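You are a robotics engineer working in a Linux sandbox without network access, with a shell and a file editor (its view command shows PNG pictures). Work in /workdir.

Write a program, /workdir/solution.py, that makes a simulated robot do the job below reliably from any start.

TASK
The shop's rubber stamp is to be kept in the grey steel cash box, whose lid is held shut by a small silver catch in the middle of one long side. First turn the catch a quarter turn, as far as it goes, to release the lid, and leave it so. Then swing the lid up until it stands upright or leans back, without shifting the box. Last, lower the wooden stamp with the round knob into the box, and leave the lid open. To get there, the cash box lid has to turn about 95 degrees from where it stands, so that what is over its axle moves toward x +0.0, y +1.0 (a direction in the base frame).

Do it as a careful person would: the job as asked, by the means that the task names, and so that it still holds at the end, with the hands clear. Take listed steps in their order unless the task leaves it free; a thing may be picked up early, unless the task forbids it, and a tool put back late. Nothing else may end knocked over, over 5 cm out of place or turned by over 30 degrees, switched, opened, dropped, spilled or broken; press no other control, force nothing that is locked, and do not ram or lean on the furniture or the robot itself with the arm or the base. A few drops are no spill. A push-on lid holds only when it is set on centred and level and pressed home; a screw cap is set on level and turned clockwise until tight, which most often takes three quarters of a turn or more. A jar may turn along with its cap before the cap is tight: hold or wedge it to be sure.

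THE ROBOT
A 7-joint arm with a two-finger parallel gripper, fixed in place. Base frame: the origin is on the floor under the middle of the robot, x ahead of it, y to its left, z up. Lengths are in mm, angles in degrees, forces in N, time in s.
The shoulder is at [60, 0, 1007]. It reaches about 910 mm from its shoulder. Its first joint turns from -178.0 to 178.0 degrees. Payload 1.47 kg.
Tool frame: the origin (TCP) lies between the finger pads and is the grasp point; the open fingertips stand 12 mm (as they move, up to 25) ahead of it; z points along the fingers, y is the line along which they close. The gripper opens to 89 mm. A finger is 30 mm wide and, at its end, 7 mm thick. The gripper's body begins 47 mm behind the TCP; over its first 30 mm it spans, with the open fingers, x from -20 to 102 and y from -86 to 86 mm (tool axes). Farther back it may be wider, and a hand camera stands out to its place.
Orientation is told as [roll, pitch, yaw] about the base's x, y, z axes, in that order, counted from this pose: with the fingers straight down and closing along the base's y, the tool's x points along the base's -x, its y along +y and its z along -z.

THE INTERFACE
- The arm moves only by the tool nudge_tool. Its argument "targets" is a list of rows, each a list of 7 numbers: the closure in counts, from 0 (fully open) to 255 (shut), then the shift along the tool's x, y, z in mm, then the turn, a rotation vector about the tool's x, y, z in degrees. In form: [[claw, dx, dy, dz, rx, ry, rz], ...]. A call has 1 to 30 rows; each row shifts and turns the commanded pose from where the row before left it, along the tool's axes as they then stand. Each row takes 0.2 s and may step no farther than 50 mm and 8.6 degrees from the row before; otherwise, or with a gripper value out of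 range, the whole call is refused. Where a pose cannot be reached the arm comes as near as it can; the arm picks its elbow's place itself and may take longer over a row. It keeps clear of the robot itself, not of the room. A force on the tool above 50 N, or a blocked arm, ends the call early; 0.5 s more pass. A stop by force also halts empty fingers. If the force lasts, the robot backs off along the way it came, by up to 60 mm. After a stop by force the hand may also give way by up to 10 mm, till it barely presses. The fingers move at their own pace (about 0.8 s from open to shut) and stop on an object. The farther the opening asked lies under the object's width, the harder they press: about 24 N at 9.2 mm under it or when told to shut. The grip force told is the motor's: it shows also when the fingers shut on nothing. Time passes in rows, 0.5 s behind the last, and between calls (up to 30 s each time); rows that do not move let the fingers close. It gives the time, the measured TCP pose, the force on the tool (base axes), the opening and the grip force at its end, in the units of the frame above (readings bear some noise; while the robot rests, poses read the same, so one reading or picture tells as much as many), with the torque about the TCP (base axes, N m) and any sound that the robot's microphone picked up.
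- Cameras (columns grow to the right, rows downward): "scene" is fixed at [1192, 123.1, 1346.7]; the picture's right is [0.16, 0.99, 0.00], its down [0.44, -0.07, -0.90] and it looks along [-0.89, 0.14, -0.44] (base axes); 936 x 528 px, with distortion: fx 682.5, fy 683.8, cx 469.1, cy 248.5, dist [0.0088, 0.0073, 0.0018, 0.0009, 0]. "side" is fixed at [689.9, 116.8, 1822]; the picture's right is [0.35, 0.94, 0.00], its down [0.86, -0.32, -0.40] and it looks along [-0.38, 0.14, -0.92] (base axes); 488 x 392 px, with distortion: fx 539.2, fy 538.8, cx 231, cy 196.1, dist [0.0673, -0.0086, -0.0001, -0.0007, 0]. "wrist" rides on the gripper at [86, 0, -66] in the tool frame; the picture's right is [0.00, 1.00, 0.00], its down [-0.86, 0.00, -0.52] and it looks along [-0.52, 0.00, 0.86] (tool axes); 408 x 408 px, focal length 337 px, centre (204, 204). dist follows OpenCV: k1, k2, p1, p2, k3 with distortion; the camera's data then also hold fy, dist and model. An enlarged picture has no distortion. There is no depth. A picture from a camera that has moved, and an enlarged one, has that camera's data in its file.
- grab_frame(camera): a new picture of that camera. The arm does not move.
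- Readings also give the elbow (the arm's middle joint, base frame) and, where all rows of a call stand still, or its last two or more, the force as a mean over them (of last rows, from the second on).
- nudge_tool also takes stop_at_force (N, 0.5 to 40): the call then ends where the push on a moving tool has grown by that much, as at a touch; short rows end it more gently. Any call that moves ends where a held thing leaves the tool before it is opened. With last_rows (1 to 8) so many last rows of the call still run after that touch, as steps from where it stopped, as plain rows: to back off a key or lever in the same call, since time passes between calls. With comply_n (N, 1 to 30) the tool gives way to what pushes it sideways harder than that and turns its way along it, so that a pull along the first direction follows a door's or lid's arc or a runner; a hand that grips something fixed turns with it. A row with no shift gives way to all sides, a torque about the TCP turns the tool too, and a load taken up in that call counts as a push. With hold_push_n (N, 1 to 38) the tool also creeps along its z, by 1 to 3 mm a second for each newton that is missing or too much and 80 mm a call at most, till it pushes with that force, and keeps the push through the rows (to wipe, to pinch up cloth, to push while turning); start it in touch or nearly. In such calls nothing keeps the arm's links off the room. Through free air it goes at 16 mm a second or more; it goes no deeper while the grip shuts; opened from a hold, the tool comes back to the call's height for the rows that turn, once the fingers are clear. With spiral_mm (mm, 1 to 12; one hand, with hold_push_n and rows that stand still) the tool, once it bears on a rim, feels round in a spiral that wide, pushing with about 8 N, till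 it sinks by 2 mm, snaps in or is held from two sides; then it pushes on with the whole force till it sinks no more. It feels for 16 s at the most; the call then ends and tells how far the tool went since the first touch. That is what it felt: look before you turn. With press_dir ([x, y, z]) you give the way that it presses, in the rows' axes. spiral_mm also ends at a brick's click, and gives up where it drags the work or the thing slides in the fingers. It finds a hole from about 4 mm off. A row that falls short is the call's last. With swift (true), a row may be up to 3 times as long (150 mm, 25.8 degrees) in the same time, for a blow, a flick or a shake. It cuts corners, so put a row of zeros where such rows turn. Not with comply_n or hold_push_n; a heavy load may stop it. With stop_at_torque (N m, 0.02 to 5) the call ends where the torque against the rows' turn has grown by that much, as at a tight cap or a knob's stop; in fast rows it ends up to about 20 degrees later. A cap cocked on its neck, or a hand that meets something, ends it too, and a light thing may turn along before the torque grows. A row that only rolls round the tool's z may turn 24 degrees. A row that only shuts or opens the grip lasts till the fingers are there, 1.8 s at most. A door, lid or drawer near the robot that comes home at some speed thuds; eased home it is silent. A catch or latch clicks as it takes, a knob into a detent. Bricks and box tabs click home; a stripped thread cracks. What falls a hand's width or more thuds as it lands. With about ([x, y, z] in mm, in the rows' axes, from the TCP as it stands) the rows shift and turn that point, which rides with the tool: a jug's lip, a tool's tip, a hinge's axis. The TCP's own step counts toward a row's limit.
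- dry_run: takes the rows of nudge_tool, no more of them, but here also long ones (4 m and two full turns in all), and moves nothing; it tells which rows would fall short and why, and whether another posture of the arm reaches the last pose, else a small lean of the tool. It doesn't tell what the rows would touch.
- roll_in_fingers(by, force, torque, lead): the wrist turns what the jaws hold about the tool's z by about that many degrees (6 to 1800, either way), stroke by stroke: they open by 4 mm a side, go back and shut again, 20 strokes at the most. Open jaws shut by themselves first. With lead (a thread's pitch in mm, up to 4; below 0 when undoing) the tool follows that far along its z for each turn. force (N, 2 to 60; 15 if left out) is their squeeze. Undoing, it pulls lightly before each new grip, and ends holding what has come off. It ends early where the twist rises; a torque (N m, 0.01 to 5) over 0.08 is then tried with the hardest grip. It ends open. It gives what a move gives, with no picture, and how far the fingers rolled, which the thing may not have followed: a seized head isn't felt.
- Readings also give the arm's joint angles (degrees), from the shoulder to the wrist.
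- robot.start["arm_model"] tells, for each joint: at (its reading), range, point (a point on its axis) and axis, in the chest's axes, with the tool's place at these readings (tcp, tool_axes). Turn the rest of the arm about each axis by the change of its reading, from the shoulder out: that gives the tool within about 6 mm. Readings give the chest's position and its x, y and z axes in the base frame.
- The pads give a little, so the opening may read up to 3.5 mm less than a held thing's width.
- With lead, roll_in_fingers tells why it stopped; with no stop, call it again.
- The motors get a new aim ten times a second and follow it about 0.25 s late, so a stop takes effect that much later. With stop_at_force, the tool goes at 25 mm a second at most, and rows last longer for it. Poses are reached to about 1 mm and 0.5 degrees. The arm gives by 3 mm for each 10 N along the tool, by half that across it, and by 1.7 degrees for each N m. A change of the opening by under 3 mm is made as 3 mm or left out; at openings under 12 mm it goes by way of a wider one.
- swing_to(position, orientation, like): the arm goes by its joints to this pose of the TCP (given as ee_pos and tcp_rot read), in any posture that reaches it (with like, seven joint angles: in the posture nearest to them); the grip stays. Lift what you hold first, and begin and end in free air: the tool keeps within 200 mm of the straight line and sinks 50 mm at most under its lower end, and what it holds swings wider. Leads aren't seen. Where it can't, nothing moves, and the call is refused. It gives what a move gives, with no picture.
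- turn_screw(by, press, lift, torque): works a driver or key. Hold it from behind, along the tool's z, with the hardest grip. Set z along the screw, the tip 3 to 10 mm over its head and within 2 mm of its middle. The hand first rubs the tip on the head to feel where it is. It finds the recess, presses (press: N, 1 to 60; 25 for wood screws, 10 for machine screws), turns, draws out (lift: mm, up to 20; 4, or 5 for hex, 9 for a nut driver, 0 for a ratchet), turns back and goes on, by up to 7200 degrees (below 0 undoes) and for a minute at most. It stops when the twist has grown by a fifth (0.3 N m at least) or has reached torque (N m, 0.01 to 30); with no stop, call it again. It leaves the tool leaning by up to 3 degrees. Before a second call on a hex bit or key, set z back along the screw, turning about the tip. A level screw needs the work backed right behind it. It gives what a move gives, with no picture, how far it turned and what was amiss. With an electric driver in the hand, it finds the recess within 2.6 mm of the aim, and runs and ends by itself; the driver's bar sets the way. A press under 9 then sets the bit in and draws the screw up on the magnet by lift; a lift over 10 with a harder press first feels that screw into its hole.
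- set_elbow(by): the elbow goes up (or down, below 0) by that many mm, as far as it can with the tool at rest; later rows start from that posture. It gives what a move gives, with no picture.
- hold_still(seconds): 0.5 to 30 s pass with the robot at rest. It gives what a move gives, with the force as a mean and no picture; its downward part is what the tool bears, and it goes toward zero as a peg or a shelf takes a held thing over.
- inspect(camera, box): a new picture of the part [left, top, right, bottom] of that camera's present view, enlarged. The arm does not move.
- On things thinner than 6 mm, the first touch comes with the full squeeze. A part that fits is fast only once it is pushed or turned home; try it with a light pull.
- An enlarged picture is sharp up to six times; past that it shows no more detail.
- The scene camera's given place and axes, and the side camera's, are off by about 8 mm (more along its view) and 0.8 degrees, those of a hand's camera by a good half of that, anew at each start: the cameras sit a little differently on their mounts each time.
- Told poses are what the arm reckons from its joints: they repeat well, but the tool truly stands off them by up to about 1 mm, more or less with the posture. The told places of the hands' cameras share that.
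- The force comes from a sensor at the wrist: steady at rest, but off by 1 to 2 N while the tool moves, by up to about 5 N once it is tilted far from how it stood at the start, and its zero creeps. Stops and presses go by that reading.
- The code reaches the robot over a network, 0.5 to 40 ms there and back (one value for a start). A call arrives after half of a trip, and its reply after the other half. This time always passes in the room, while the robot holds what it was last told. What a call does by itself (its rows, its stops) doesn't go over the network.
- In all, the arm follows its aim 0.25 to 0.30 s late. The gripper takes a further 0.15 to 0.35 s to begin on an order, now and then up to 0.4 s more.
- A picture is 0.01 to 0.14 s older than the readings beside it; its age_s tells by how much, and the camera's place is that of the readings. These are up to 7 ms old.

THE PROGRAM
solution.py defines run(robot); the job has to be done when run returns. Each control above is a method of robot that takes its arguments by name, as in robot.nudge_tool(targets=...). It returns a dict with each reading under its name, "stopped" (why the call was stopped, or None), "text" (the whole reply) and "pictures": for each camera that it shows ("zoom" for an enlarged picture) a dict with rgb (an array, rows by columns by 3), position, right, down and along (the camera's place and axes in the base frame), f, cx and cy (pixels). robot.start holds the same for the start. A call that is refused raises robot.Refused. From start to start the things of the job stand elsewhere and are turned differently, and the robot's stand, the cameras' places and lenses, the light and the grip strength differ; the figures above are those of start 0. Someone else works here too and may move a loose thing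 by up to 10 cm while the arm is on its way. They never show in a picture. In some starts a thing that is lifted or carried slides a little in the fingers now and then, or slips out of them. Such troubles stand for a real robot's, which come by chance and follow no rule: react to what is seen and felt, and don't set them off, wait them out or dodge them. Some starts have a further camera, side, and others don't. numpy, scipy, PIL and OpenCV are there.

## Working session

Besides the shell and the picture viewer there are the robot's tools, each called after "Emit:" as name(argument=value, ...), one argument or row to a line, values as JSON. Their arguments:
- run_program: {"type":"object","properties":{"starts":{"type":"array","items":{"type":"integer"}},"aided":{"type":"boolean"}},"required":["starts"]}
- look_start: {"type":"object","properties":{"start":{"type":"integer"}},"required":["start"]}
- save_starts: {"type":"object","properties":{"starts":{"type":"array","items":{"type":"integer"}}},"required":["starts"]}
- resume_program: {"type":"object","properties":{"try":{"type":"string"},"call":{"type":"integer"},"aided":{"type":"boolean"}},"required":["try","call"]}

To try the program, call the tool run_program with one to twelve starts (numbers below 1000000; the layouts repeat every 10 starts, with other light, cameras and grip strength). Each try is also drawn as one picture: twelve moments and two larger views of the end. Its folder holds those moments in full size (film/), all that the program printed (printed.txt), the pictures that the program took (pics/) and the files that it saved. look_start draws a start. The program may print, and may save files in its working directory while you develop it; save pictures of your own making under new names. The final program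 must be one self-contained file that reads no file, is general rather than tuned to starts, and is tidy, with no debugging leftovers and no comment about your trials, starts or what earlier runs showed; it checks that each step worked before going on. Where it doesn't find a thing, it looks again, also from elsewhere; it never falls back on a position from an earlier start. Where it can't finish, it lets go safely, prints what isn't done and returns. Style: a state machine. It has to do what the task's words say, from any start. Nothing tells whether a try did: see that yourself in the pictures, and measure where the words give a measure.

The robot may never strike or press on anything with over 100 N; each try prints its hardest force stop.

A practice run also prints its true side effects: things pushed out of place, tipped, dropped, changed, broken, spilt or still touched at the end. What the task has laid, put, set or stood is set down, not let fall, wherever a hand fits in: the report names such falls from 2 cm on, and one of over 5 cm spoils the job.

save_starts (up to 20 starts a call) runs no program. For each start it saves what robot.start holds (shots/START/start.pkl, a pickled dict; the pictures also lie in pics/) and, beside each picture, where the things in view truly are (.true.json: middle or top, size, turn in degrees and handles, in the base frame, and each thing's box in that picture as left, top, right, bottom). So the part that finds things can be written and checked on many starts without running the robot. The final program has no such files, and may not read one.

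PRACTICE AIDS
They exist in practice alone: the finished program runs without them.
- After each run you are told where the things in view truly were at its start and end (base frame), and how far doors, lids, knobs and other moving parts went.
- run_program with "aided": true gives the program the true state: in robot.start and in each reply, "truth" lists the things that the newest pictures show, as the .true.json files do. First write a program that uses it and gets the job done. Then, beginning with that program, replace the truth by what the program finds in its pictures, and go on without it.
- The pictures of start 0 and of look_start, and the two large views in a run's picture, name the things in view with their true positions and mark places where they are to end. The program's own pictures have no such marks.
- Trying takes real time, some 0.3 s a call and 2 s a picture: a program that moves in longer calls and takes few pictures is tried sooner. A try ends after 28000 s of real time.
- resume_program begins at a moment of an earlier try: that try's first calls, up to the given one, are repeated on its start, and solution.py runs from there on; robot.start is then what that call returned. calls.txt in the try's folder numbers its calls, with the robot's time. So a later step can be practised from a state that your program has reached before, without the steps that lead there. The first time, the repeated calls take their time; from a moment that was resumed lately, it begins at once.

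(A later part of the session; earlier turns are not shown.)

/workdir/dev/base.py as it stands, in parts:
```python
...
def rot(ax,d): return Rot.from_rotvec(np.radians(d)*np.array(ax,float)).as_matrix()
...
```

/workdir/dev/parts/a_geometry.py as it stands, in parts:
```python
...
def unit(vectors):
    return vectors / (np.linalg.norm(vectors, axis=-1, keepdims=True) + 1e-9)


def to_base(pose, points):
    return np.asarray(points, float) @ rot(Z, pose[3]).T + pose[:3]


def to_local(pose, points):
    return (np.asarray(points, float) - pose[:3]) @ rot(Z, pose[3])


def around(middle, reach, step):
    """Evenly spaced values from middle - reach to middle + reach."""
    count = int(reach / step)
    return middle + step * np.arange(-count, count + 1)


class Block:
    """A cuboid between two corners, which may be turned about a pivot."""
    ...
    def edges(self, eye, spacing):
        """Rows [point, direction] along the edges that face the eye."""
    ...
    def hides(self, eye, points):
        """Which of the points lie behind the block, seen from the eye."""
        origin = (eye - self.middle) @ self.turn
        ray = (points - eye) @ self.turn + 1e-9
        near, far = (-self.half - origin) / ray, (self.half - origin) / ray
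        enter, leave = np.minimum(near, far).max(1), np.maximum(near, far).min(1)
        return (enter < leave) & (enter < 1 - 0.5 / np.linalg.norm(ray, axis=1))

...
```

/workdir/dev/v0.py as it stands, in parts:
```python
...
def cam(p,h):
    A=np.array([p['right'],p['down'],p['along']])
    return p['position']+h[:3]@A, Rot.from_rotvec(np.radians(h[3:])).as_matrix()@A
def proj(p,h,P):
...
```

```bash
cd /workdir && cat > dev/parts/b_vision.py <<'E'


# ------------------------------------------------- shapes of box and stamp

SHELL = Block([-124.5, -83.8, 0.9], [124.5, 83.8, 81.5])
RIM_Z = 54.3
FELT_Z = 4.0
BODY = Block([-124.5, -83.8, 0.9], [124.5, 83.8, RIM_Z])
HINGE = np.array([0.0, 86.0, 53.0])
FITTINGS = Block([-94, -100, 15], [30, -83, 75])     # the lip and the catch
LID_STOP = 105.0

STAMP_BASE = Block([-31, -15, 0], [31, 15, 23])
HANDLE_Z = np.array([23, 37, 46, 60, 70, 78.0])
HANDLE_RADIUS = np.array([9, 7.2, 7.8, 13.7, 14.2, 7.5])
HANDLE_CORE = (Block([-7, -7, 23], [7, 7, 55]), Block([-12, -12, 54], [12, 12, 76]))
KNOB_Z = 65.0
# The ways in which the stamp can rest: its turn and the height of its knob.
RESTS = {"upright": (np.eye(3), KNOB_Z),
         "on its side": (rot(X, 91), 14.2),
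         "on its end": (rot(Y, 111), 15.0)}


def lid_block(angle):
    return Block([-124.5, -83.8, RIM_Z], [124.5, 83.8, 81.5], rot(X, -angle), HINGE)


# A shape gives, for an eye, rows [point, direction, is a dark line] along its edges.

def shut_box(eye):
    outline = SHELL.edges(eye, 6)
    seam = [[x, -SHELL.half[1], RIM_Z, *X, 1] for x in around(0, 120, 6)]
    rows = np.vstack([np.c_[outline, np.zeros(len(outline))], seam])
    return rows[~FITTINGS.hides(eye, rows[:, :3])]


def open_body(eye):
    rows = BODY.edges(eye, 6)
    return np.c_[rows, np.zeros(len(rows))]


def stamp_edges(eye, rest):
    """Rows [point, direction] of the stamp, whose knob is over the origin."""
    turn, height = RESTS[rest]
    origin = height * Z - turn @ (KNOB_Z * Z)
    eye = (eye - origin) @ turn
    base = STAMP_BASE.edges(eye, 5)
    for core in HANDLE_CORE:
        base = base[~core.hides(eye, base[:, :3])]

    # The handle's outline is that of its rings, taken across the line of sight.
    sight = unit(KNOB_Z * Z - eye)
    across = unit(np.cross(sight, Z))
    angles = np.linspace(-2.0, 2.0, 17)[:, None]
    outward = np.sin(angles) * across + np.cos(angles) * np.cross(across, sight)
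    rings = HANDLE_RADIUS[:, None, None] * unit(outward * [1, 1, 0]) + HANDLE_Z[:, None, None] * Z
    outermost = (rings * outward).sum(2).argmax(0)
    crown = np.c_[rings[outermost, np.arange(len(angles))], np.cross(outward, sight)]
    heights = np.arange(26, 60, 3.5)
    flanks = []
    for side in (-across, across):
        line = np.outer(np.interp(heights, HANDLE_Z, HANDLE_RADIUS), side) + np.outer(heights, Z)
        flanks.append(np.c_[line, unit(np.gradient(line, axis=0))])
    flanks = np.vstack(flanks)
    flanks = flanks[np.linalg.norm(np.cross(flanks[:, :3] - KNOB_Z * Z, sight), axis=1) > 15]
    handle = np.vstack([crown, flanks])
    rows = np.vstack([base, handle[~STAMP_BASE.hides(eye, handle[:, :3])]])
    return np.c_[rows[:, :3] @ turn.T + origin, rows[:, 3:] @ turn.T]


# ------------------------------------------------------------------ vision

def sample(image, pixels):
    return cv2.remap(image, pixels.astype(np.float32), None, cv2.INTER_LINEAR)


def blur(image, sigma):
    return cv2.GaussianBlur(image, (0, 0), sigma)


class View:
    """A picture with its camera. Each of covers is a cloud of points that blocks the sight."""

    def __init__(self, picture, mount=np.zeros(6), covers=()):
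        self.picture = picture
        self.remount(mount)
        self.rgb = blur(np.asarray(picture["rgb"], np.float32), 0.8)
        self.usable = np.zeros(self.rgb.shape[:2], np.float32)
        self.usable[4:-4, 4:-4] = 1
        for points in covers:
            cv2.fillConvexPoly(self.usable, cv2.convexHull(self.project(points).astype(np.int32)), 0)
        shade = np.log(self.rgb + 20)
        self.warmth = blur(shade[..., 0] - shade[..., 2], 2)
        # Edge directions as doubled angles, so that either contrast counts alike.
        down, right = np.gradient(shade, axis=(0, 1))
        energy = (right ** 2 + down ** 2).sum(2)
        grain = np.dstack([(right ** 2 - down ** 2).sum(2), 2 * (right * down).sum(2)])
        self.grain = grain * (self.usable / (energy + 8 * np.percentile(energy, 30) + 1e-6))[..., None]
        self.matches = None

    def remount(self, mount):
        """Corrects the told camera by a shift and a turn along its own axes."""
        axes = np.array([self.picture[key] for key in ("right", "down", "along")])
        self.eye = np.asarray(self.picture["position"]) + mount[:3] @ axes
        self.axes = Rotation.from_rotvec(np.radians(mount[3:])).as_matrix() @ axes

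    def project(self, points):
        lens = self.picture
        ahead = (points - self.eye) @ self.axes.T
        flat = np.clip(ahead[..., :2] / np.maximum(ahead[..., 2:], 1), -4, 4)
        if "dist" in lens:
            square = np.minimum((flat ** 2).sum(-1, keepdims=True), 1)
            flat = flat * (1 + lens["dist"][0] * square + lens["dist"][1] * square ** 2)
        return flat * [lens["f"], lens.get("fy", lens["f"])] + [lens["cx"] - 0.5, lens["cy"] - 0.5]

    def normals(self, pose, rows):
        """The pixels of a shape's rows and the directions across their edges."""
        pixels = self.project(to_base(pose, rows[:, :3]))
        along = unit(self.project(to_base(pose, rows[:, :3] + rows[:, 3:6])) - pixels)
        return pixels, along[:, ::-1] * [1, -1]

    def grey_score(self, block, pose, shifts):
        """For each shift, how much of the block's outline parts grey from wood."""
        eye = to_local(pose, self.eye)
        rows = block.edges(eye, 16)
        points = rows[:, :3]
        outward = unit(np.cross(rows[:, 3:], points - eye))
        outward *= 6 * np.sign((outward * (points - block.middle)).sum(1, keepdims=True))
        outline = ~block.hides(eye, eye + 9 * (points + outward / 6 - eye))
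        outer, inner = (self.project(to_base(pose, (points + side)[outline]) + shifts[:, None])
                        for side in (outward, -outward))
        step = np.tanh((sample(self.warmth, outer) - sample(self.warmth, inner)) / 0.3)
        return (step * sample(self.usable, outer) * sample(self.usable, inner)).mean(1)

    def edge_score(self, rows, pose, shifts=np.zeros((1, 3))):
        """For each shift, how well the picture's edges run along the rows (up to 1)."""
        _, across = self.normals(pose, rows)
        doubled = np.c_[across[:, 0] ** 2 - across[:, 1] ** 2, 2 * across[:, 0] * across[:, 1]]
        pixels = self.project(to_base(pose, rows[:, :3]) + shifts[:, None])
        return (sample(self.grain, pixels) * doubled).sum(2).mean(1)

    def match(self, shape, pose, reach):
        """Pairs the shape's points with the strongest edge within reach pixels of each."""
        rows = shape(to_local(pose, self.eye))
        pixels, across = self.normals(pose, rows)
        offsets = around(0, reach + 2, 0.125)
        rays = pixels[:, None] + offsets[:, None] * across[:, None]
        along = (across[:, ::-1] * [1, -1])[:, None]
        profile = np.mean([sample(self.rgb, rays + k * along) for k in around(0, 3, 1.5)], 0)
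        profile /= profile.mean(1, keepdims=True) + 20
        change = profile[:, 22:-10] - profile[:, 10:-22]
        step = np.hypot(change.mean(2), 2 * (change[..., 0] - change[..., 2]))
        line = (profile[:, 32:] + profile[:, :-32] - 2 * profile[:, 16:-16]).mean(2)
        strength = np.where(rows[:, 6:] > 0, line, step) * sample(self.usable, rays[:, 16:-16])
        found = offsets[16:-16][strength.argmax(1)]
        in_sight = sample(self.usable, pixels[None])[0] > 0.9
        good = in_sight & (np.abs(found) < reach) & (strength.max(1) > 0.04)
        targets = pixels + found[:, None] * across
        self.matches = rows[good, :3], targets[good], across[good], in_sight.sum()

    def misfit(self, pose):
        points, targets, across, _ = self.matches
        return ((self.project(to_base(pose, points)) - targets) * across).sum(1)

    def agreement(self, pose):
        """The share of the shape's points in sight that lie on their edge."""
        return (np.abs(self.misfit(pose)) < 1.3).sum() / max(self.matches[3], 30)


def search(score, middle, reach, step, yaws, keep=6):
    """The pose near middle that score(pose, shifts) rates best, with its rating."""
    def best_near(pose, reach, step, yaws):
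        shifts = np.array(list(product(around(0, reach, step), around(0, reach, step), [0])))
        scores = np.array([score(np.r_[pose[:3], yaw], shifts) for yaw in yaws])
        i, j = np.unravel_index(scores.argmax(), scores.shape)
        return np.r_[pose[:3] + shifts[j], yaws[i]], scores[i, j]

    tile, yaw_step = 21 * step, yaws[1] - yaws[0]
    tiles = around(0, reach + tile / 2, tile)
    coarse = [best_near(middle[:3] + [x, y, 0], min(reach, 10 * step), step, yaws)
              for x, y in product(tiles, tiles)]
    fine = []
    for pose, rating in sorted(coarse, key=lambda found: -found[1])[:keep]:
        for scale in (1, 1 / 3):
            pose, rating = best_near(pose, 1.4 * step * scale, step * scale / 3,
                                     around(pose[3], 1.1 * yaw_step * scale, yaw_step * scale / 3))
        fine.append((pose, rating))
    return max(fine, key=lambda found: found[1])


def spot_box(view, block, middle, reach):
    """The rough pose of the box, or None."""
    pose, rating = search(lambda pose, shifts: view.grey_score(block, pose, shifts),
                          middle, reach, 9, around(0, 48, 6), keep=3)
    return pose, rating


def spot_stamp(view, middle, reach, rest):
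    def score(pose, shifts):
        return view.edge_score(stamp_edges(to_local(pose, view.eye), rest), pose, shifts)
    step = np.clip(np.linalg.norm(view.eye - middle[:3]) / 170, 1.2, 3)
    return search(score, middle, reach, step, np.arange(0, 180 if rest == "upright" else 360, 10.0))


def solve(views, pose, mount, calibrate):
    """The box's pose, and with calibrate the camera's mount, that suit the views' matches."""
    start = np.r_[pose, mount]
    free = np.arange(10) if calibrate else np.array([0, 1, 3])

    def expand(values):
        full = start.copy()
        full[free] = values
        for view in views:
            view.remount(full[4:])
        return full

    def misfits(values):
        full = expand(values)
        priors = [(full[2:3] - COUNTER_Z) / 3, full[4:7] / 16, full[7:]]
        return np.concatenate([view.misfit(full[:4]) for view in views] + priors)

    full = expand(least_squares(misfits, start[free], loss="soft_l1", f_scale=0.3).x)
    return full[:4], full[4:]


def fit(views, shape, pose, mount, reaches, calibrate=False):
    """Draws the shape onto the pictures' edges in ever closer passes."""
    for reach in reaches:
        for view in views:
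            view.remount(mount)
            view.match(shape, pose, reach)
        pose, mount = solve(views, pose, mount, calibrate)
    return pose, mount
E
cat > dev/lib.py <<'E'
import glob,pickle,time,sys,json
for f in sorted(glob.glob('/workdir/dev/parts/*.py')): exec(compile(open(f).read(),f,'exec'))
np.set_printoptions(precision=2,suppress=True,linewidth=200)
def truthbox(t):
    T={x['name']:x for x in t};c,l=np.array(T['cash box catch']['pivot']),np.array(T['cash box lid']['pivot'])
    d=l-c; yaw=np.degrees(np.arctan2(-d[0],d[1])); return np.r_[c-rot(Z,yaw)@[0,-90,36],yaw]
def truthstamp(t): return [x for x in t if 'souv' in x['name']][0]
def load(s,run='009'): return pickle.load(open(f'/workdir/runs/{run}_start{s}/log.pkl','rb'))
def draw(view,rows,pose,k=2):
    im=cv2.resize(np.ascontiguousarray(view.picture['rgb'][...,::-1]),None,fx=k,fy=k,interpolation=cv2.INTER_CUBIC)
    im[cv2.resize(view.usable,None,fx=k,fy=k)<.5,0]=160
    px,n=view.normals(pose,rows)
    for p,t in zip((px+.5)*k-.5,n[:,::-1]*[1,-1]):
        cv2.line(im,tuple(((p-2*t)*16).astype(int).tolist()),tuple(((p+2*t)*16).astype(int).tolist()),(0,0,255),1,cv2.LINE_AA,4)
    return im
def mont(ims,cols,f='/workdir/dev/g.png'):
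    ims=ims+[ims[0]*0]*(-len(ims)%cols)
    G=np.vstack([np.hstack(ims[i:i+cols]) for i in range(0,len(ims),cols)]);s=min(1,1900/max(G.shape))
    cv2.imwrite(f,cv2.resize(G,None,fx=s,fy=s,interpolation=cv2.INTER_AREA))
E
cat > dev/t1.py <<'E'
exec(open('/workdir/dev/lib.py').read())
for s in range(20):
    S=pickle.load(open(f'/workdir/shots/{s}/start.pkl','rb'));b0=truthbox(load(20+s%10)[0]['truth'])
    out=[]
    for c in ('scene','side'):
        if c not in S['pictures']: continue
        t=time.time();p,r=spot_box(View(S['pictures'][c]),SHELL,np.array([500,380,800.]),280)
        out+=[c,(p-b0)[[0,1,3]].round(0),round(r,2),round(time.time()-t,1)]
    print(s,*out)
for s in range(20,30):
    L=load(s);b0=truthbox(L[0]['truth']);V=[];pose=b0+[10,-15,0,2];mount=np.zeros(6);rs=[];t=time.time()
    for i in range(3):
        v=View(L[i]['pic']);v.usable[245:]=0;V.append(v)
        p,r=spot_box(v,SHELL,pose,60);rs.append(r)
        fit([v],shut_box,p,mount,(8,4,2),True)
    pose,mount=solve(V,pose,mount,True)
    pose,mount=fit(V,shut_box,pose,mount,(4,2),True);e3=pose-b0
    v=View(L[3]['pic']);v.usable[245:]=0;V.append(v)
    pose,mount=fit(V,shut_box,pose,mount,(5,3,2),True)
    print(s,np.array(rs),e3,pose-b0,mount,np.array([v.agreement(pose) for v in V]),round(time.time()-t,1))
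    pickle.dump((pose,mount),open(f'/workdir/dev/cal{s}.pkl','wb'))
E
python3 dev/t1.py
```

```text
0 scene [0. 2. 0.] 0.83 0.8 side [-6.  7.  0.] 0.74 0.8
1 scene [13. -2. -1.] 0.75 0.8 side [ 0. 14.  1.] 0.71 0.8
2 scene [-1.  3.  1.] 0.81 0.8 side [ 3. -8. -1.] 0.64 0.8
3 scene [  2. -18.   1.] 0.76 0.8 side [ 12. -11.   1.] 0.7 0.8
4 scene [ 17. -13.   2.] 0.85 0.8 side [0. 8. 1.] 0.75 0.8
5 scene [ 9.  9. -1.] 0.84 0.8 side [-8.  9.  1.] 0.66 0.7
6 scene [-19.  23.   0.] 0.48 0.8 side [-11.   4.   0.] 0.73 0.8
7 scene [-16.  -0.   1.] 0.66 1.0 side [-3. -3.  1.] 0.79 0.9
8 scene [-7. -5.  1.] 0.71 1.0 side [-1. -5.  0.] 0.79 0.8
9 scene [1. 5. 1.] 0.73 0.8 side [ 9. -6.  1.] 0.67 0.8
10 scene [-4. 14.  1.] 0.77 0.8 side [ 1. -1. -1.] 0.73 0.8
11 scene [-17.  10.   1.] 0.78 0.9 side [-2. -2.  0.] 0.73 1.0
12 scene [-9. -7. -1.] 0.85 1.1 side [3. 1. 1.] 0.75 0.8
13 scene [ -0. -10.   1.] 0.83 0.9 side [-11.  -3.  -0.] 0.75 0.8
14 scene [-4. -2. -0.] 0.84 0.9 side [0. 8. 1.] 0.76 0.7
15 scene [ 3. 11. -1.] 0.83 0.8 side [-6.  9.  0.] 0.71 0.7
16 scene [-10.  17.  -1.] 0.75 0.8 side [-2. -1.  0.] 0.71 0.8
17 scene [-0. -3.  1.] 0.82 0.8 side [-2.  2. -0.] 0.75 0.7
18 scene [-3.  8. -1.] 0.76 0.8 side [ 2.  3. -1.] 0.69 0.8
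19 scene [ 2. 21.  0.] 0.76 0.8 side [-2.  4.  0.] 0.69 0.8
20 [0.51 0.45 0.61] [-0.21 -0.76  0.72  0.  ] [-0.25 -0.54  0.65  0.06] [ 2.83 -0.7   9.15  0.04 -0.27 -0.31] [1.  1.  1.  0.8] 0.4
21 [0.52 0.47 0.66] [-0.63 -0.67  0.4   0.16] [-0.61 -0.86  0.55  0.16] [-0.55 -3.94  7.9   0.17 -0.2   0.19] [1.   0.98 1.   0.88] 0.4
22 [0.52 0.49 0.77] [-1.07 -0.05  0.61  0.27] [-0.96 -0.32  0.82  0.27] [-0.43 -3.31  2.24  0.37  0.35 -0.21] [1.   0.99 0.98 0.93] 0.4
23 [0.48 0.44 0.59] [ 0.54 -0.25  0.01 -0.15] [ 0.56 -0.28  0.05 -0.03] [ 3.02  0.43 11.4  -0.09  0.28  0.13] [1.   0.94 0.97 0.76] 0.4
24 [0.52 0.55 0.73] [ 0.2   0.09 -0.26  0.07] [ 0.19 -0.11 -0.07  0.12] [ 7.86 -0.33 -8.25  0.5   0.18  0.58] [1.   0.99 0.98 0.91] 0.4
25 [0.52 0.48 0.63] [-0.29  0.16  0.41  0.14] [-0.29  0.11  0.49  0.21] [-3.49 -1.76 -2.92 -0.07  0.25 -0.39] [1.   0.98 0.95 0.86] 0.4
26 [0.53 0.51 0.72] [ 0.17 -0.47 -1.16  0.14] [ 0.2  -0.88 -0.82 -0.  ] [ 0.51  1.63 -4.64  0.05  0.16  0.26] [1.   1.   0.93 0.8 ] 0.4
27 [0.53 0.52 0.63] [0.05 0.3  0.28 0.2 ] [ 0.03 -0.15  0.51  0.18] [ 3.47 -3.04 -1.06  0.02 -0.16  0.16] [1.   0.94 0.97 0.8 ] 0.4
28 [0.52 0.47 0.63] [-1.42 -1.52 -0.5  -0.32] [-1.51 -1.64 -0.36 -0.2 ] [-2.64 -0.03 -0.74  0.19  0.2  -0.04] [0.72 0.98 0.97 0.8 ] 0.4
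29 [0.51 0.48 0.65] [-0.52 -0.4  -0.21  0.08] [-0.43 -0.69  0.    0.05] [-0.18  0.13 -0.58 -0.38 -0.18 -0.37] [1.   0.98 0.98 0.78] 0.4
```

```bash
cd /workdir && cat > dev/t2.py <<'E'
exec(open('/workdir/dev/lib.py').read())
for s in range(20,30):
    L=load(s);b0=truthbox(L[0]['truth']);pose,mount=pickle.load(open(f'/workdir/dev/cal{s}.pkl','rb'))
    V=[View(dict(L[i]['pic']),mount) for i in range(4)]
    for v in V[1:]: v.usable[248:]=0
    f0=V[0].picture['f']
    x=np.r_[pose,mount,0,0,0,0]
    def f(x):
        for v in V:
            v.picture.update(f=f0+x[10],cx=204+x[11],cy=204+x[12],dist=[x[13]/100,0]);v.remount(x[4:10])
        return np.concatenate([v.misfit(x[:4]) for v in V]+[(x[2:3]-800)/3,x[4:7]/16,x[7:10],x[10:]/10])
    for r in (4,3,2):
        for v in V: v.match(shut_box,x[:4],r)
        if r==4: m0=np.mean(np.minimum(abs(f(x)),1.5))
        x=least_squares(f,x,loss='soft_l1',f_scale=.3).x;f(x)
    print(s,f0,x[:4]-b0,x[4:10],x[10:],round(m0,2),np.mean(np.minimum(abs(f(x)),1.5)).round(2),np.array([v.agreement(x[:4]) for v in V]))
E
python3 dev/t2.py
cat > dev/t3.py <<'E'
exec(open('/workdir/dev/lib.py').read())
def covers(l):
    tip=np.interp(l['w'],[35,50,89],[24.7,22.5,12])
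    return [np.array(list(product((-18,20),(sd*(l['w']/2-4),sd*(l['w']/2+22)),(-40,tip+4))))@l['R'].T+l['p'] for sd in(-1,1)]
ims=[]
for s in range(20,30):
    L=load(s);pose,mount=pickle.load(open(f'/workdir/dev/cal{s}.pkl','rb'));out=[]
    for i,reach in((6,220),(7,220),(8,40),(9,20)):
        T=truthstamp(L[i]['truth']);c=np.r_[T['centre'][:2],800,T['yaw']]
        v=View(L[i]['pic'],mount,covers(L[i]));t=time.time()
        mid=to_base(pose,[-270,20,0]) if i<8 else c[:3]+[3,2,0]
        p,r=spot_stamp(v,mid,reach,'upright');t=time.time()-t
        if i==8: ims.append(draw(v,stamp_edges(to_local(p,v.eye),'upright'),p))
        e=p-c;e[3]=(e[3]+90)%180-90
        # best false match with the stamp blanked
        v=View(L[i]['pic'],mount,covers(L[i])+[to_base(c,list(product((-36,36),(-20,20),(-3,84))))])
        _,r2=spot_stamp(v,mid,reach if i<8 else 90,'upright')
        out+=[f'| {i}',e[[0,1,3]].round(1),round(r,2),round(r2,2),f'{t:.1f}s']
    print(s,*out)
mont(ims,5)
E
python3 dev/t3.py
```

```text
20 337.0 [-0.22 -0.36  0.38  0.03] [ 2.79 -0.4   8.71 -0.26 -0.31 -0.34] [ 0.72  0.22 -1.69  0.61] 0.35 0.26 [0.86 1.   1.   0.83]
21 337.0 [-0.73 -0.53  0.27  0.14] [-0.89 -3.57  7.22  0.07 -0.22  0.17] [ 0.49 -0.07 -0.26  0.82] 0.37 0.31 [0.87 0.98 1.   0.88]
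22 337.0 [-1.24  0.18  0.57  0.22] [-0.92 -3.08  2.12  0.18  0.28 -0.24] [-0.44  0.11 -0.77  1.47] 0.38 0.28 [0.9  1.   0.98 0.94]
23 337.0 [ 0.96 -0.03 -0.03 -0.26] [ 3.79  0.59 10.71 -0.45 -0.17 -0.07] [ 1.55  4.07 -1.86  0.32] 0.45 0.35 [0.86 0.94 0.97 0.83]
24 337.0 [ 0.17  0.58 -0.38  0.03] [ 7.48 -0.28 -7.27  0.58 -0.    0.5 ] [-1.25  0.99  0.68  0.6 ] 0.39 0.32 [0.87 0.99 0.97 0.89]
25 337.0 [-0.05  0.55  0.33  0.06] [-3.54 -1.93 -2.34 -0.23 -0.11 -0.53] [-0.54  2.51 -0.95  0.8 ] 0.38 0.3 [0.89 0.98 0.96 0.89]
26 337.0 [ 0.32 -0.45 -1.12 -0.11] [ 1.17  2.46 -6.6   0.11 -0.09  0.16] [2.39 2.51 1.5  0.58] 0.45 0.33 [0.9  1.   0.93 0.81]
27 337.0 [-0.17  1.09  0.14  0.09] [ 2.35 -2.89  0.32  0.45 -0.31  0.07] [-2.64  0.28  3.22  1.44] 0.53 0.41 [0.88 0.96 0.97 0.75]
28 337.0 [-0.76 -1.15 -0.51 -0.49] [-1.73  0.07 -1.46 -0.47 -0.35 -0.27] [ 1.39  4.99 -3.44  1.72] 0.46 0.35 [0.88 0.98 0.93 0.89]
29 337.0 [-0.48  0.   -0.19 -0.14] [-0.32  0.15  0.26  0.   -0.61 -0.55] [-1.55  2.98  2.6   0.48] 0.43 0.34 [0.88 0.98 0.98 0.78]
20 | 6 [ 1.4 -2.  -0.2] 0.65 0.37 6.2s | 7 [-0.4 -0.9 -0.2] 0.5 0.4 4.9s | 8 [ 0.1  1.2 -0.2] 0.6 0.14 1.6s | 9 [0.2 0.7 5.3] 0.56 0.14 0.8s
21 | 6 [ 1.  -2.  -4.6] 0.47 0.39 6.8s | 7 [ 2.5 -3.8 -6.8] 0.44 0.41 6.7s | 8 [-0.2 -0.9 -0.1] 0.57 0.21 1.7s | 9 [-0.2  0.3  2.1] 0.57 0.16 0.7s
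22 | 6 [-0.9 -1.6  0.8] 0.54 0.4 5.7s | 7 [-0.4 -1.1 -0.3] 0.6 0.44 5.7s | 8 [-0.1 -0.5 -0.3] 0.63 0.2 1.6s | 9 [ 0.1  1.6 -1.4] 0.62 0.17 0.7s
23 | 6 [ 2.3 -2.9  1.2] 0.49 0.48 7.5s | 7 [ 1.1 -0.9  1.2] 0.42 0.41 5.4s | 8 [ 0.3 -0.4  0.1] 0.51 0.13 1.8s | 9 [ 0.6 -1.1  0.1] 0.49 0.1 0.7s
24 | 6 [-0.9  0.1  0.1] 0.64 0.41 6.4s | 7 [0.2 0.4 0.1] 0.6 0.39 5.6s | 8 [ 0.2 -0.1  0.1] 0.58 0.17 1.5s | 9 [ 1.3  2.1 -4.3] 0.55 0.14 0.8s
25 | 6 [ 0.6 -1.   1.6] 0.57 0.37 6.2s | 7 [-0.5 -0.3  1.6] 0.58 0.41 5.3s | 8 [ 0.7  3.2 -1.8] 0.6 0.2 2.1s | 9 [0.9 2.1 1.6] 0.64 0.16 0.7s
26 | 6 [ 1.3 -1.   0.1] 0.54 0.38 5.3s | 7 [ 1.2 -0.7 -1. ] 0.49 0.4 4.8s | 8 [ 0.8  1.  -1. ] 0.57 0.19 1.5s | 9 [ 1.  -0.5  1.2] 0.58 0.15 0.6s
27 | 6 [ 1.2 -2.9 -5.2] 0.6 0.42 4.9s | 7 [157.2 196.3 -88.6] 0.46 0.46 4.8s | 8 [-0.4  1.6  4.8] 0.55 0.18 1.4s | 9 [-0.1  0.7 -0.8] 0.52 0.13 0.7s
28 | 6 [-0.1 -3.3  0. ] 0.53 0.41 5.2s | 7 [ 0.  -3.7 -2.2] 0.44 0.44 4.6s | 8 [ 1.2 -0.9  0. ] 0.63 0.3 1.5s | 9 [ 0.7 -1.3  3.3] 0.6 0.17 0.6s
29 | 6 [-1.4 -1.2 -0.4] 0.6 0.41 5.4s | 7 [-0.4 -0.1  1.8] 0.57 0.44 4.9s | 8 [-0.1 -1.  -0.4] 0.61 0.2 1.5s | 9 [ 0.7  1.3 -0.4] 0.64 0.16 0.6s
```

View /workdir/dev/g.png

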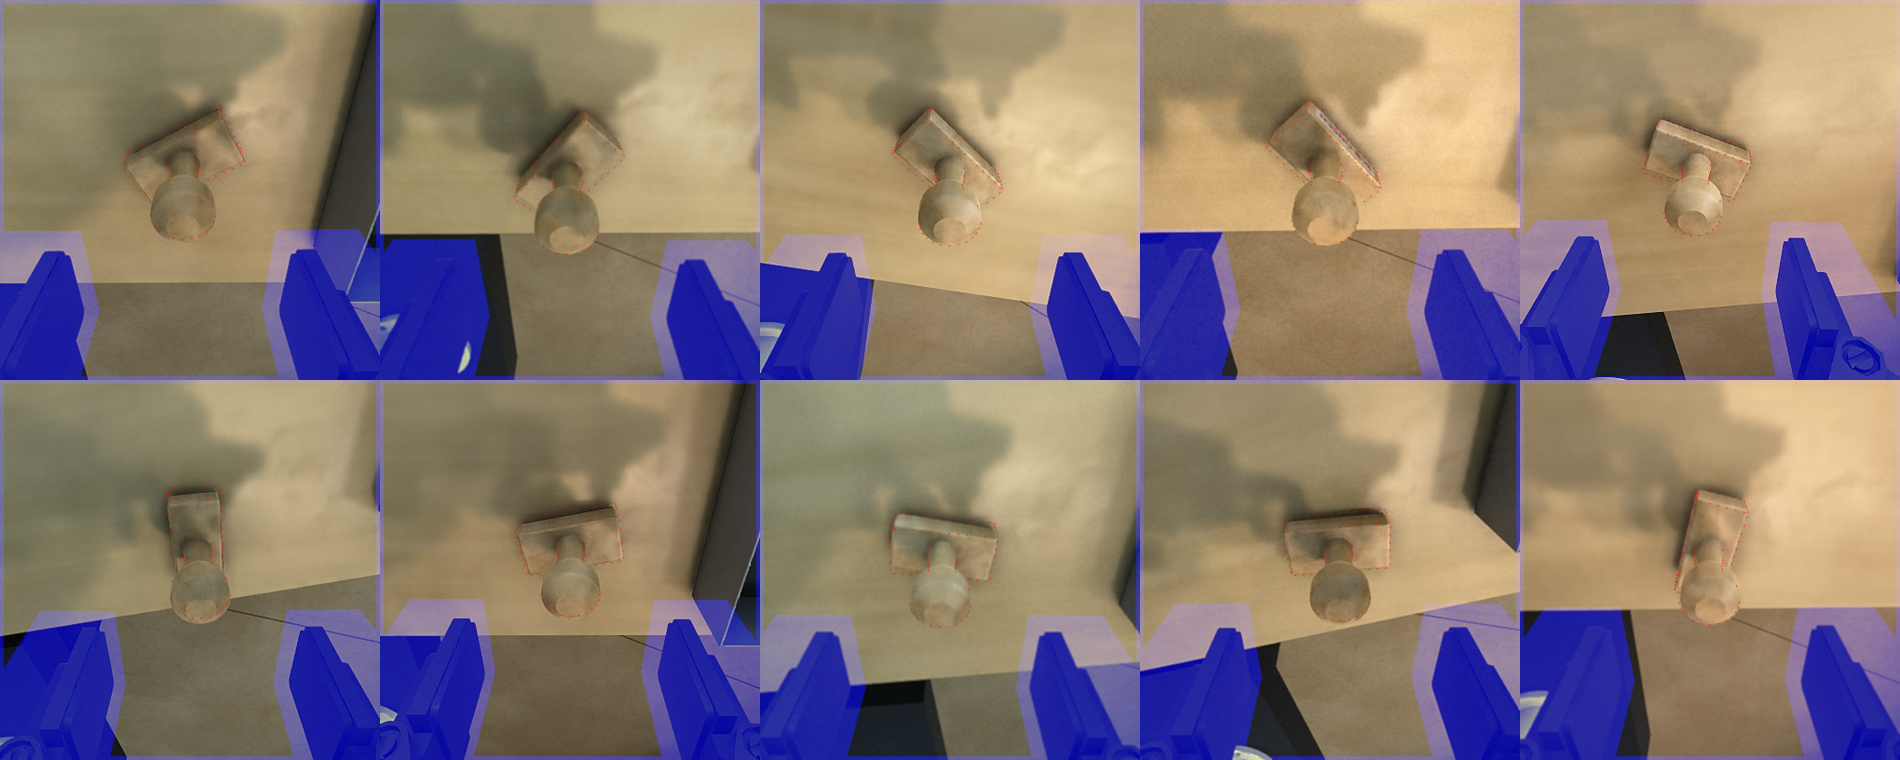

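```bash
cd /workdir && cat >> dev/lib.py <<'E'
def covers(l):
    tip=np.interp(l['w'],[35,50,89],[24.7,22.5,12])
    return [np.array(list(product((-18,20),(sd*(l['w']/2-4),sd*(l['w']/2+22)),(-40,tip+4))))@l['R'].T+l['p'] for sd in(-1,1)]
E
cat > dev/t4.py <<'E'
exec(open('/workdir/dev/lib.py').read())
cv2.setNumThreads(1)
sub,k=float(sys.argv[1]),float(sys.argv[2])
def mk(l,mount,extra=[]):
    v=View(l['pic'],mount,covers(l)+extra)
    shade=np.log(v.rgb+20);down,right=np.gradient(shade,axis=(0,1))
    energy=(right**2+down**2).sum(2);grain=np.dstack([(right**2-down**2).sum(2),2*(right*down).sum(2)])
    g=grain/((1-k)*energy+k*np.maximum(energy,blur(energy,2.5))+8*np.percentile(energy,30)+1e-6)[...,None]
    if sub: g=g-blur(g,sub)
    v.grain=g*v.usable[...,None]
    return v
def spot(V,mid,reach):
    return search(lambda pose,sh:np.mean([v.edge_score(stamp_edges(to_local(pose,v.eye),'upright'),pose,sh) for v in V],0),mid,reach,3,np.arange(0,180,15.))
for s in range(20,30):
    L=load(s);pose,mount=pickle.load(open(f'/workdir/dev/cal{s}.pkl','rb'));out=[]
    T=truthstamp(L[6]['truth']);c=np.r_[T['centre'][:2],800,T['yaw']];mid=to_base(pose,[-270,20,0])
    for I in ((6,),(6,7)):
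        t=time.time();p,r=spot([mk(L[i],mount) for i in I],mid,200);t=time.time()-t
        e=p-c;e[3]=(e[3]+90)%180-90
        p2,r2=spot([mk(L[i],mount,[to_base(c,list(product((-36,36),(-20,20),(-3,84))))]) for i in I],mid,200)
        out+=[f'| {I}',e[[0,1,3]].round(1),round(r,2),round(r2,2),to_local(pose,p2[:3])[:2].round(),f'{t:.1f}s']
    print(s,*out)
E
export OMP_NUM_THREADS=1; (python3 dev/t4.py 0 0 > /tmp/a; python3 dev/t4.py 8 0.5 > /tmp/c) & python3 dev/t4.py 8 0 > /tmp/b; wait; cat /tmp/a; echo; cat /tmp/b; echo; cat /tmp/c
```

```text
20 | (6,) [ 1.4 -2.2  0.3] 0.65 0.37 [-127.  216.] 2.0s | (6, 7) [ 0.4 -1.5  0.3] 0.52 0.25 [-135.  208.] 3.9s
21 | (6,) [ 1. -2. -4.] 0.47 0.39 [-122.  219.] 2.0s | (6, 7) [ 0.  -1.  -0.7] 0.47 0.27 [-327. -110.] 3.9s
22 | (6,) [-0.9 -1.8  1.3] 0.54 0.39 [-142. -124.] 2.0s | (6, 7) [-0.5 -1.2 -0.3] 0.56 0.26 [-327.  -49.] 4.0s
23 | (6,) [ 1.2 -1.4  0.7] 0.48 0.48 [-155.  225.] 2.2s | (6, 7) [ 1.2 -1.1  0.7] 0.44 0.38 [-156.  226.] 3.9s
24 | (6,) [-0.8 -0.2  0.7] 0.63 0.43 [-156.  223.] 2.0s | (6, 7) [ 0.2 -0.6  0.7] 0.6 0.35 [-161.  231.] 3.9s
25 | (6,) [ 0.2 -0.9  2.7] 0.56 0.37 [-154.  242.] 2.0s | (6, 7) [-0.2 -0.2  1. ] 0.54 0.28 [-174. -130.] 3.9s
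26 | (6,) [ 1.5 -0.5  2.3] 0.53 0.35 [-124.  222.] 2.1s | (6, 7) [ 1.5 -0.5 -1. ] 0.51 0.26 [-152.  173.] 4.0s
27 | (6,) [ 1.2 -2.9 -4.7] 0.6 0.4 [-132.  238.] 2.1s | (6, 7) [ 0.5 -0.9  0.3] 0.49 0.31 [-118.  183.] 4.0s
28 | (6,) [-0.1 -3.1  0. ] 0.53 0.41 [-152.  216.] 2.0s | (6, 7) [-0.1 -3.4  0. ] 0.47 0.29 [-141.  167.] 3.9s
29 | (6,) [-1.4 -0.9 -1. ] 0.6 0.41 [-129.  217.] 2.1s | (6, 7) [-0.4 -0.9  2.3] 0.53 0.3 [-154.  175.] 4.0s

20 | (6,) [ 1.4 -2.2  0.3] 0.54 0.22 [-127.  216.] 2.0s | (6, 7) [ 0.4 -1.5  0.3] 0.41 0.22 [-273.  185.] 3.8s
21 | (6,) [ 1. -2. -4.] 0.37 0.23 [-149.  141.] 1.9s | (6, 7) [ 0.  -1.  -0.7] 0.35 0.23 [-273.  185.] 3.8s
22 | (6,) [-0.5 -1.8  1.3] 0.45 0.27 [-119.  155.] 2.0s | (6, 7) [-0.5 -1.2 -0.3] 0.45 0.21 [-120.  155.] 3.8s
23 | (6,) [ 1.2 -1.4  0.7] 0.37 0.35 [-155.  225.] 2.0s | (6, 7) [ 1.2 -1.1  0.7] 0.32 0.3 [-155.  226.] 3.8s
24 | (6,) [-0.8 -0.2  0.7] 0.53 0.32 [-173.  175.] 2.2s | (6, 7) [ 0.2 -0.6  0.7] 0.49 0.27 [-158.  232.] 3.9s
25 | (6,) [ 0.2 -0.9  2.7] 0.41 0.28 [-174.  236.] 2.0s | (6, 7) [-0.2 -0.2  1. ] 0.39 0.21 [-340.  123.] 3.9s
26 | (6,) [ 1.5 -0.5  2.3] 0.43 0.22 [-393.  193.] 2.0s | (6, 7) [ 1.5 -0.5 -1. ] 0.4 0.22 [-273.  186.] 4.0s
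27 | (6,) [ 1.2 -2.9 -4.7] 0.48 0.28 [-132.  238.] 2.1s | (6, 7) [ 0.5 -0.9  0.3] 0.38 0.21 [-256.  148.] 4.0s
28 | (6,) [-0.1 -3.1  0. ] 0.38 0.34 [-152.  177.] 2.0s | (6, 7) [-0.1 -3.4  0. ] 0.33 0.26 [-151.  175.] 4.1s
29 | (6,) [-1.4 -0.9 -1. ] 0.47 0.25 [-150.  142.] 2.2s | (6, 7) [-0.4 -0.9  2.3] 0.38 0.22 [-274.  185.] 4.3s

20 | (6,) [ 1.1 -1.5 -1.3] 0.49 0.22 [-392.  194.] 2.5s | (6, 7) [ 0.1 -0.8  0.3] 0.4 0.21 [-273.  184.] 4.3s
21 | (6,) [ 0.  -1.3 -0.7] 0.35 0.24 [-392.  193.] 2.9s | (6, 7) [ 0.  -1.  -0.7] 0.34 0.23 [-273.  185.] 4.1s
22 | (6,) [-1.2 -1.5  1.3] 0.41 0.25 [-123.  184.] 2.6s | (6, 7) [-0.5 -1.2 -0.3] 0.42 0.18 [-120.  154.] 5.3s
23 | (6,) [ 2.2 -2.4  0.7] 0.35 0.29 [-152.  191.] 3.0s | (6, 7) [ 1.2 -1.1  0.7] 0.29 0.26 [-156.  228.] 5.7s
24 | (6,) [-1.2  0.1  0.7] 0.51 0.28 [-160.  196.] 2.2s | (6, 7) [-0.2  0.1  0.7] 0.47 0.22 [-158.  232.] 5.4s
25 | (6,) [ 0.2 -0.9  2.7] 0.37 0.3 [-166.  179.] 2.8s | (6, 7) [-0.5 -0.2  1. ] 0.36 0.22 [-174. -130.] 4.8s
26 | (6,) [ 1.5 -0.5  2.3] 0.41 0.21 [-104.  169.] 2.1s | (6, 7) [ 1.5 -0.5 -1. ] 0.37 0.2 [-273.  184.] 4.3s
27 | (6,) [ 1.2 -1.5 -1.3] 0.45 0.27 [-132.  238.] 2.7s | (6, 7) [ 0.2 -0.5  0.3] 0.38 0.2 [-257.  146.] 4.6s
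28 | (6,) [-0.1 -3.1  0. ] 0.37 0.3 [-151.  178.] 2.6s | (6, 7) [-0.1 -3.4 -1.7] 0.33 0.21 [-296.  111.] 4.4s
29 | (6,) [-1.4 -0.9 -1. ] 0.46 0.23 [-395.  194.] 2.4s | (6, 7) [-0.8 -0.9  0.7] 0.37 0.21 [-274.  185.] 4.1s
```

```bash
cd /workdir && cat > dev/t5.py <<'E'
exec(open('/workdir/dev/lib.py').read())
IN=np.array([[0,0,65],[7,0,65],[-7,0,65],[0,7,65],[0,-7,65],[0,0,50],[0,0,35],[22,0,22],[-22,0,22]])
for s in range(20,30):
    L=load(s);pose,mount=pickle.load(open(f'/workdir/dev/cal{s}.pkl','rb'));out=[]
    def col(i,P):
        v=View(L[i]['pic'],mount);c=np.log(sample(blur(v.rgb,2),v.project(P)[None])[0]+20)
        return np.c_[c[:,0]-c[:,1],c[:,1]-c[:,2],np.exp(c[:,0])/100-.2]
    out+=['box',np.median(col(0,to_base(pose,[[x,y,81] for x in(-90,0,90) for y in(-50,50)])),0),'felt',col(5,to_base(pose,[[0,0,4]]))[0]]
    for i in (6,8,12):
        T=truthstamp(L[i]['truth']);c=np.r_[T['centre'][:2],T['centre'][2]-39,T['yaw']]
        k=col(i,to_base(c,IN));out+=[i,k.min(0),k.max(0)[:2]]
    print(s,*out)
E
python3 dev/t5.py
cat > dev/t6.py <<'E'
exec(open('/workdir/dev/lib.py').read())
ims=[]
for s,i,y in [(22,3,-107),(22,3,-93),(22,4,-107),(22,4,-93),(21,3,-107),(26,3,-107),(21,4,-107),(26,4,-107)]:
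    L=load(s);pose,mount=pickle.load(open(f'/workdir/dev/cal{s}.pkl','rb'))
    v=View(L[i]['pic'],mount,covers(L[i]))
    if i==4:
        p2,_=fit([v],shut_box,pose,mount,(8,4,2));print(p2-pose,truthbox(L[4]['truth'])-truthbox(L[0]['truth']),v.agreement(p2));pose=p2
    a,z=np.meshgrid(np.arange(-30,30,.125),np.arange(80,0,-.125))
    im=sample(v.picture['rgb'],v.project(to_base(pose,np.dstack([a,a*0+y,z]))))[...,::-1].copy()
    for k in range(0,80,10):
        cv2.line(im,(0,(80-k)*8),(90,(80-k)*8),(0,0,255));cv2.putText(im,str(k),(0,(80-k)*8),0,.5,(0,0,255))
    for k in range(-20,30,10): cv2.line(im,((k+30)*8,560),((k+30)*8,640),(0,0,255))
    ims.append(im)
mont(ims,4)
E
python3 dev/t6.py
```

```text
20 box [-0.05 -0.04  1.14] felt [-0.18  0.07  0.29] 6 [0.15 0.26 1.04] [0.2  0.38] 8 [0.08 0.2  1.24] [0.16 0.29] 12 [0.04 0.15 0.84] [0.14 0.26]
21 box [-0.06 -0.03  1.21] felt [-0.2   0.09  0.35] 6 [0.11 0.24 1.3 ] [0.16 0.38] 8 [0.06 0.23 1.12] [0.15 0.32] 12 [0.03 0.2  1.04] [0.13 0.29]
22 box [-0.02 -0.    1.27] felt [-0.17  0.11  0.36] 6 [0.14 0.26 1.44] [0.2  0.38] 8 [0.1  0.22 1.22] [0.16 0.3 ] 12 [0.07 0.19 1.45] [0.16 0.31]
23 box [0.01 0.   1.43] felt [-0.15  0.12  0.44] 6 [0.18 0.3  1.38] [0.23 0.41] 8 [0.14 0.26 1.25] [0.2  0.35] 12 [-0.05 -0.04  0.95] [0.19 0.34]
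24 box [ 0.01 -0.02  1.32] felt [-0.13  0.11  0.37] 6 [0.16 0.25 1.54] [0.24 0.37] 8 [0.12 0.21 1.4 ] [0.19 0.3 ] 12 [0.14 0.24 1.63] [0.22 0.33]
25 box [-0.07 -0.05  1.26] felt [-0.19  0.09  0.26] 6 [0.1  0.24 1.17] [0.15 0.34] 8 [0.03 0.17 1.13] [0.11 0.27] 12 [0.07 0.22 1.02] [0.14 0.28]
26 box [-0.02 -0.02  1.17] felt [-0.17  0.08  0.26] 6 [0.15 0.25 1.06] [0.2  0.38] 8 [0.08 0.19 1.41] [0.17 0.28] 12 [0.07 0.18 0.97] [0.17 0.27]
27 box [-0.09 -0.06  1.21] felt [-0.21  0.06  0.28] 6 [0.08 0.23 1.24] [0.15 0.35] 8 [0.03 0.18 1.34] [0.11 0.26] 12 [0.04 0.2  1.05] [0.1  0.26]
28 box [-0.02 -0.02  1.2 ] felt [-0.16  0.11  0.33] 6 [0.14 0.26 1.28] [0.2  0.38] 8 [0.08 0.2  1.12] [0.17 0.32] 12 [0.14 0.27 1.06] [0.18 0.31]
29 box [ 0.01 -0.02  1.34] felt [-0.15  0.09  0.39] 6 [0.15 0.25 1.52] [0.2  0.32] 8 [0.16 0.23 1.54] [0.21 0.32] 12 [0.13 0.2  1.61] [0.2 0.3]
[ 4.49 -3.19  0.   -0.21] [ 1.03 -0.22  0.    0.64] 0.6
[ 4.49 -3.19  0.   -0.21] [ 1.03 -0.22  0.    0.64] 0.6
[-96885.49   -341.38      0.        9.28] [ 0.49 -0.    0.    0.33] 0.6
[ 1.97 -3.84  0.   -0.23] [-0.49 -0.    0.   -0.33] 0.5849056603773585
```

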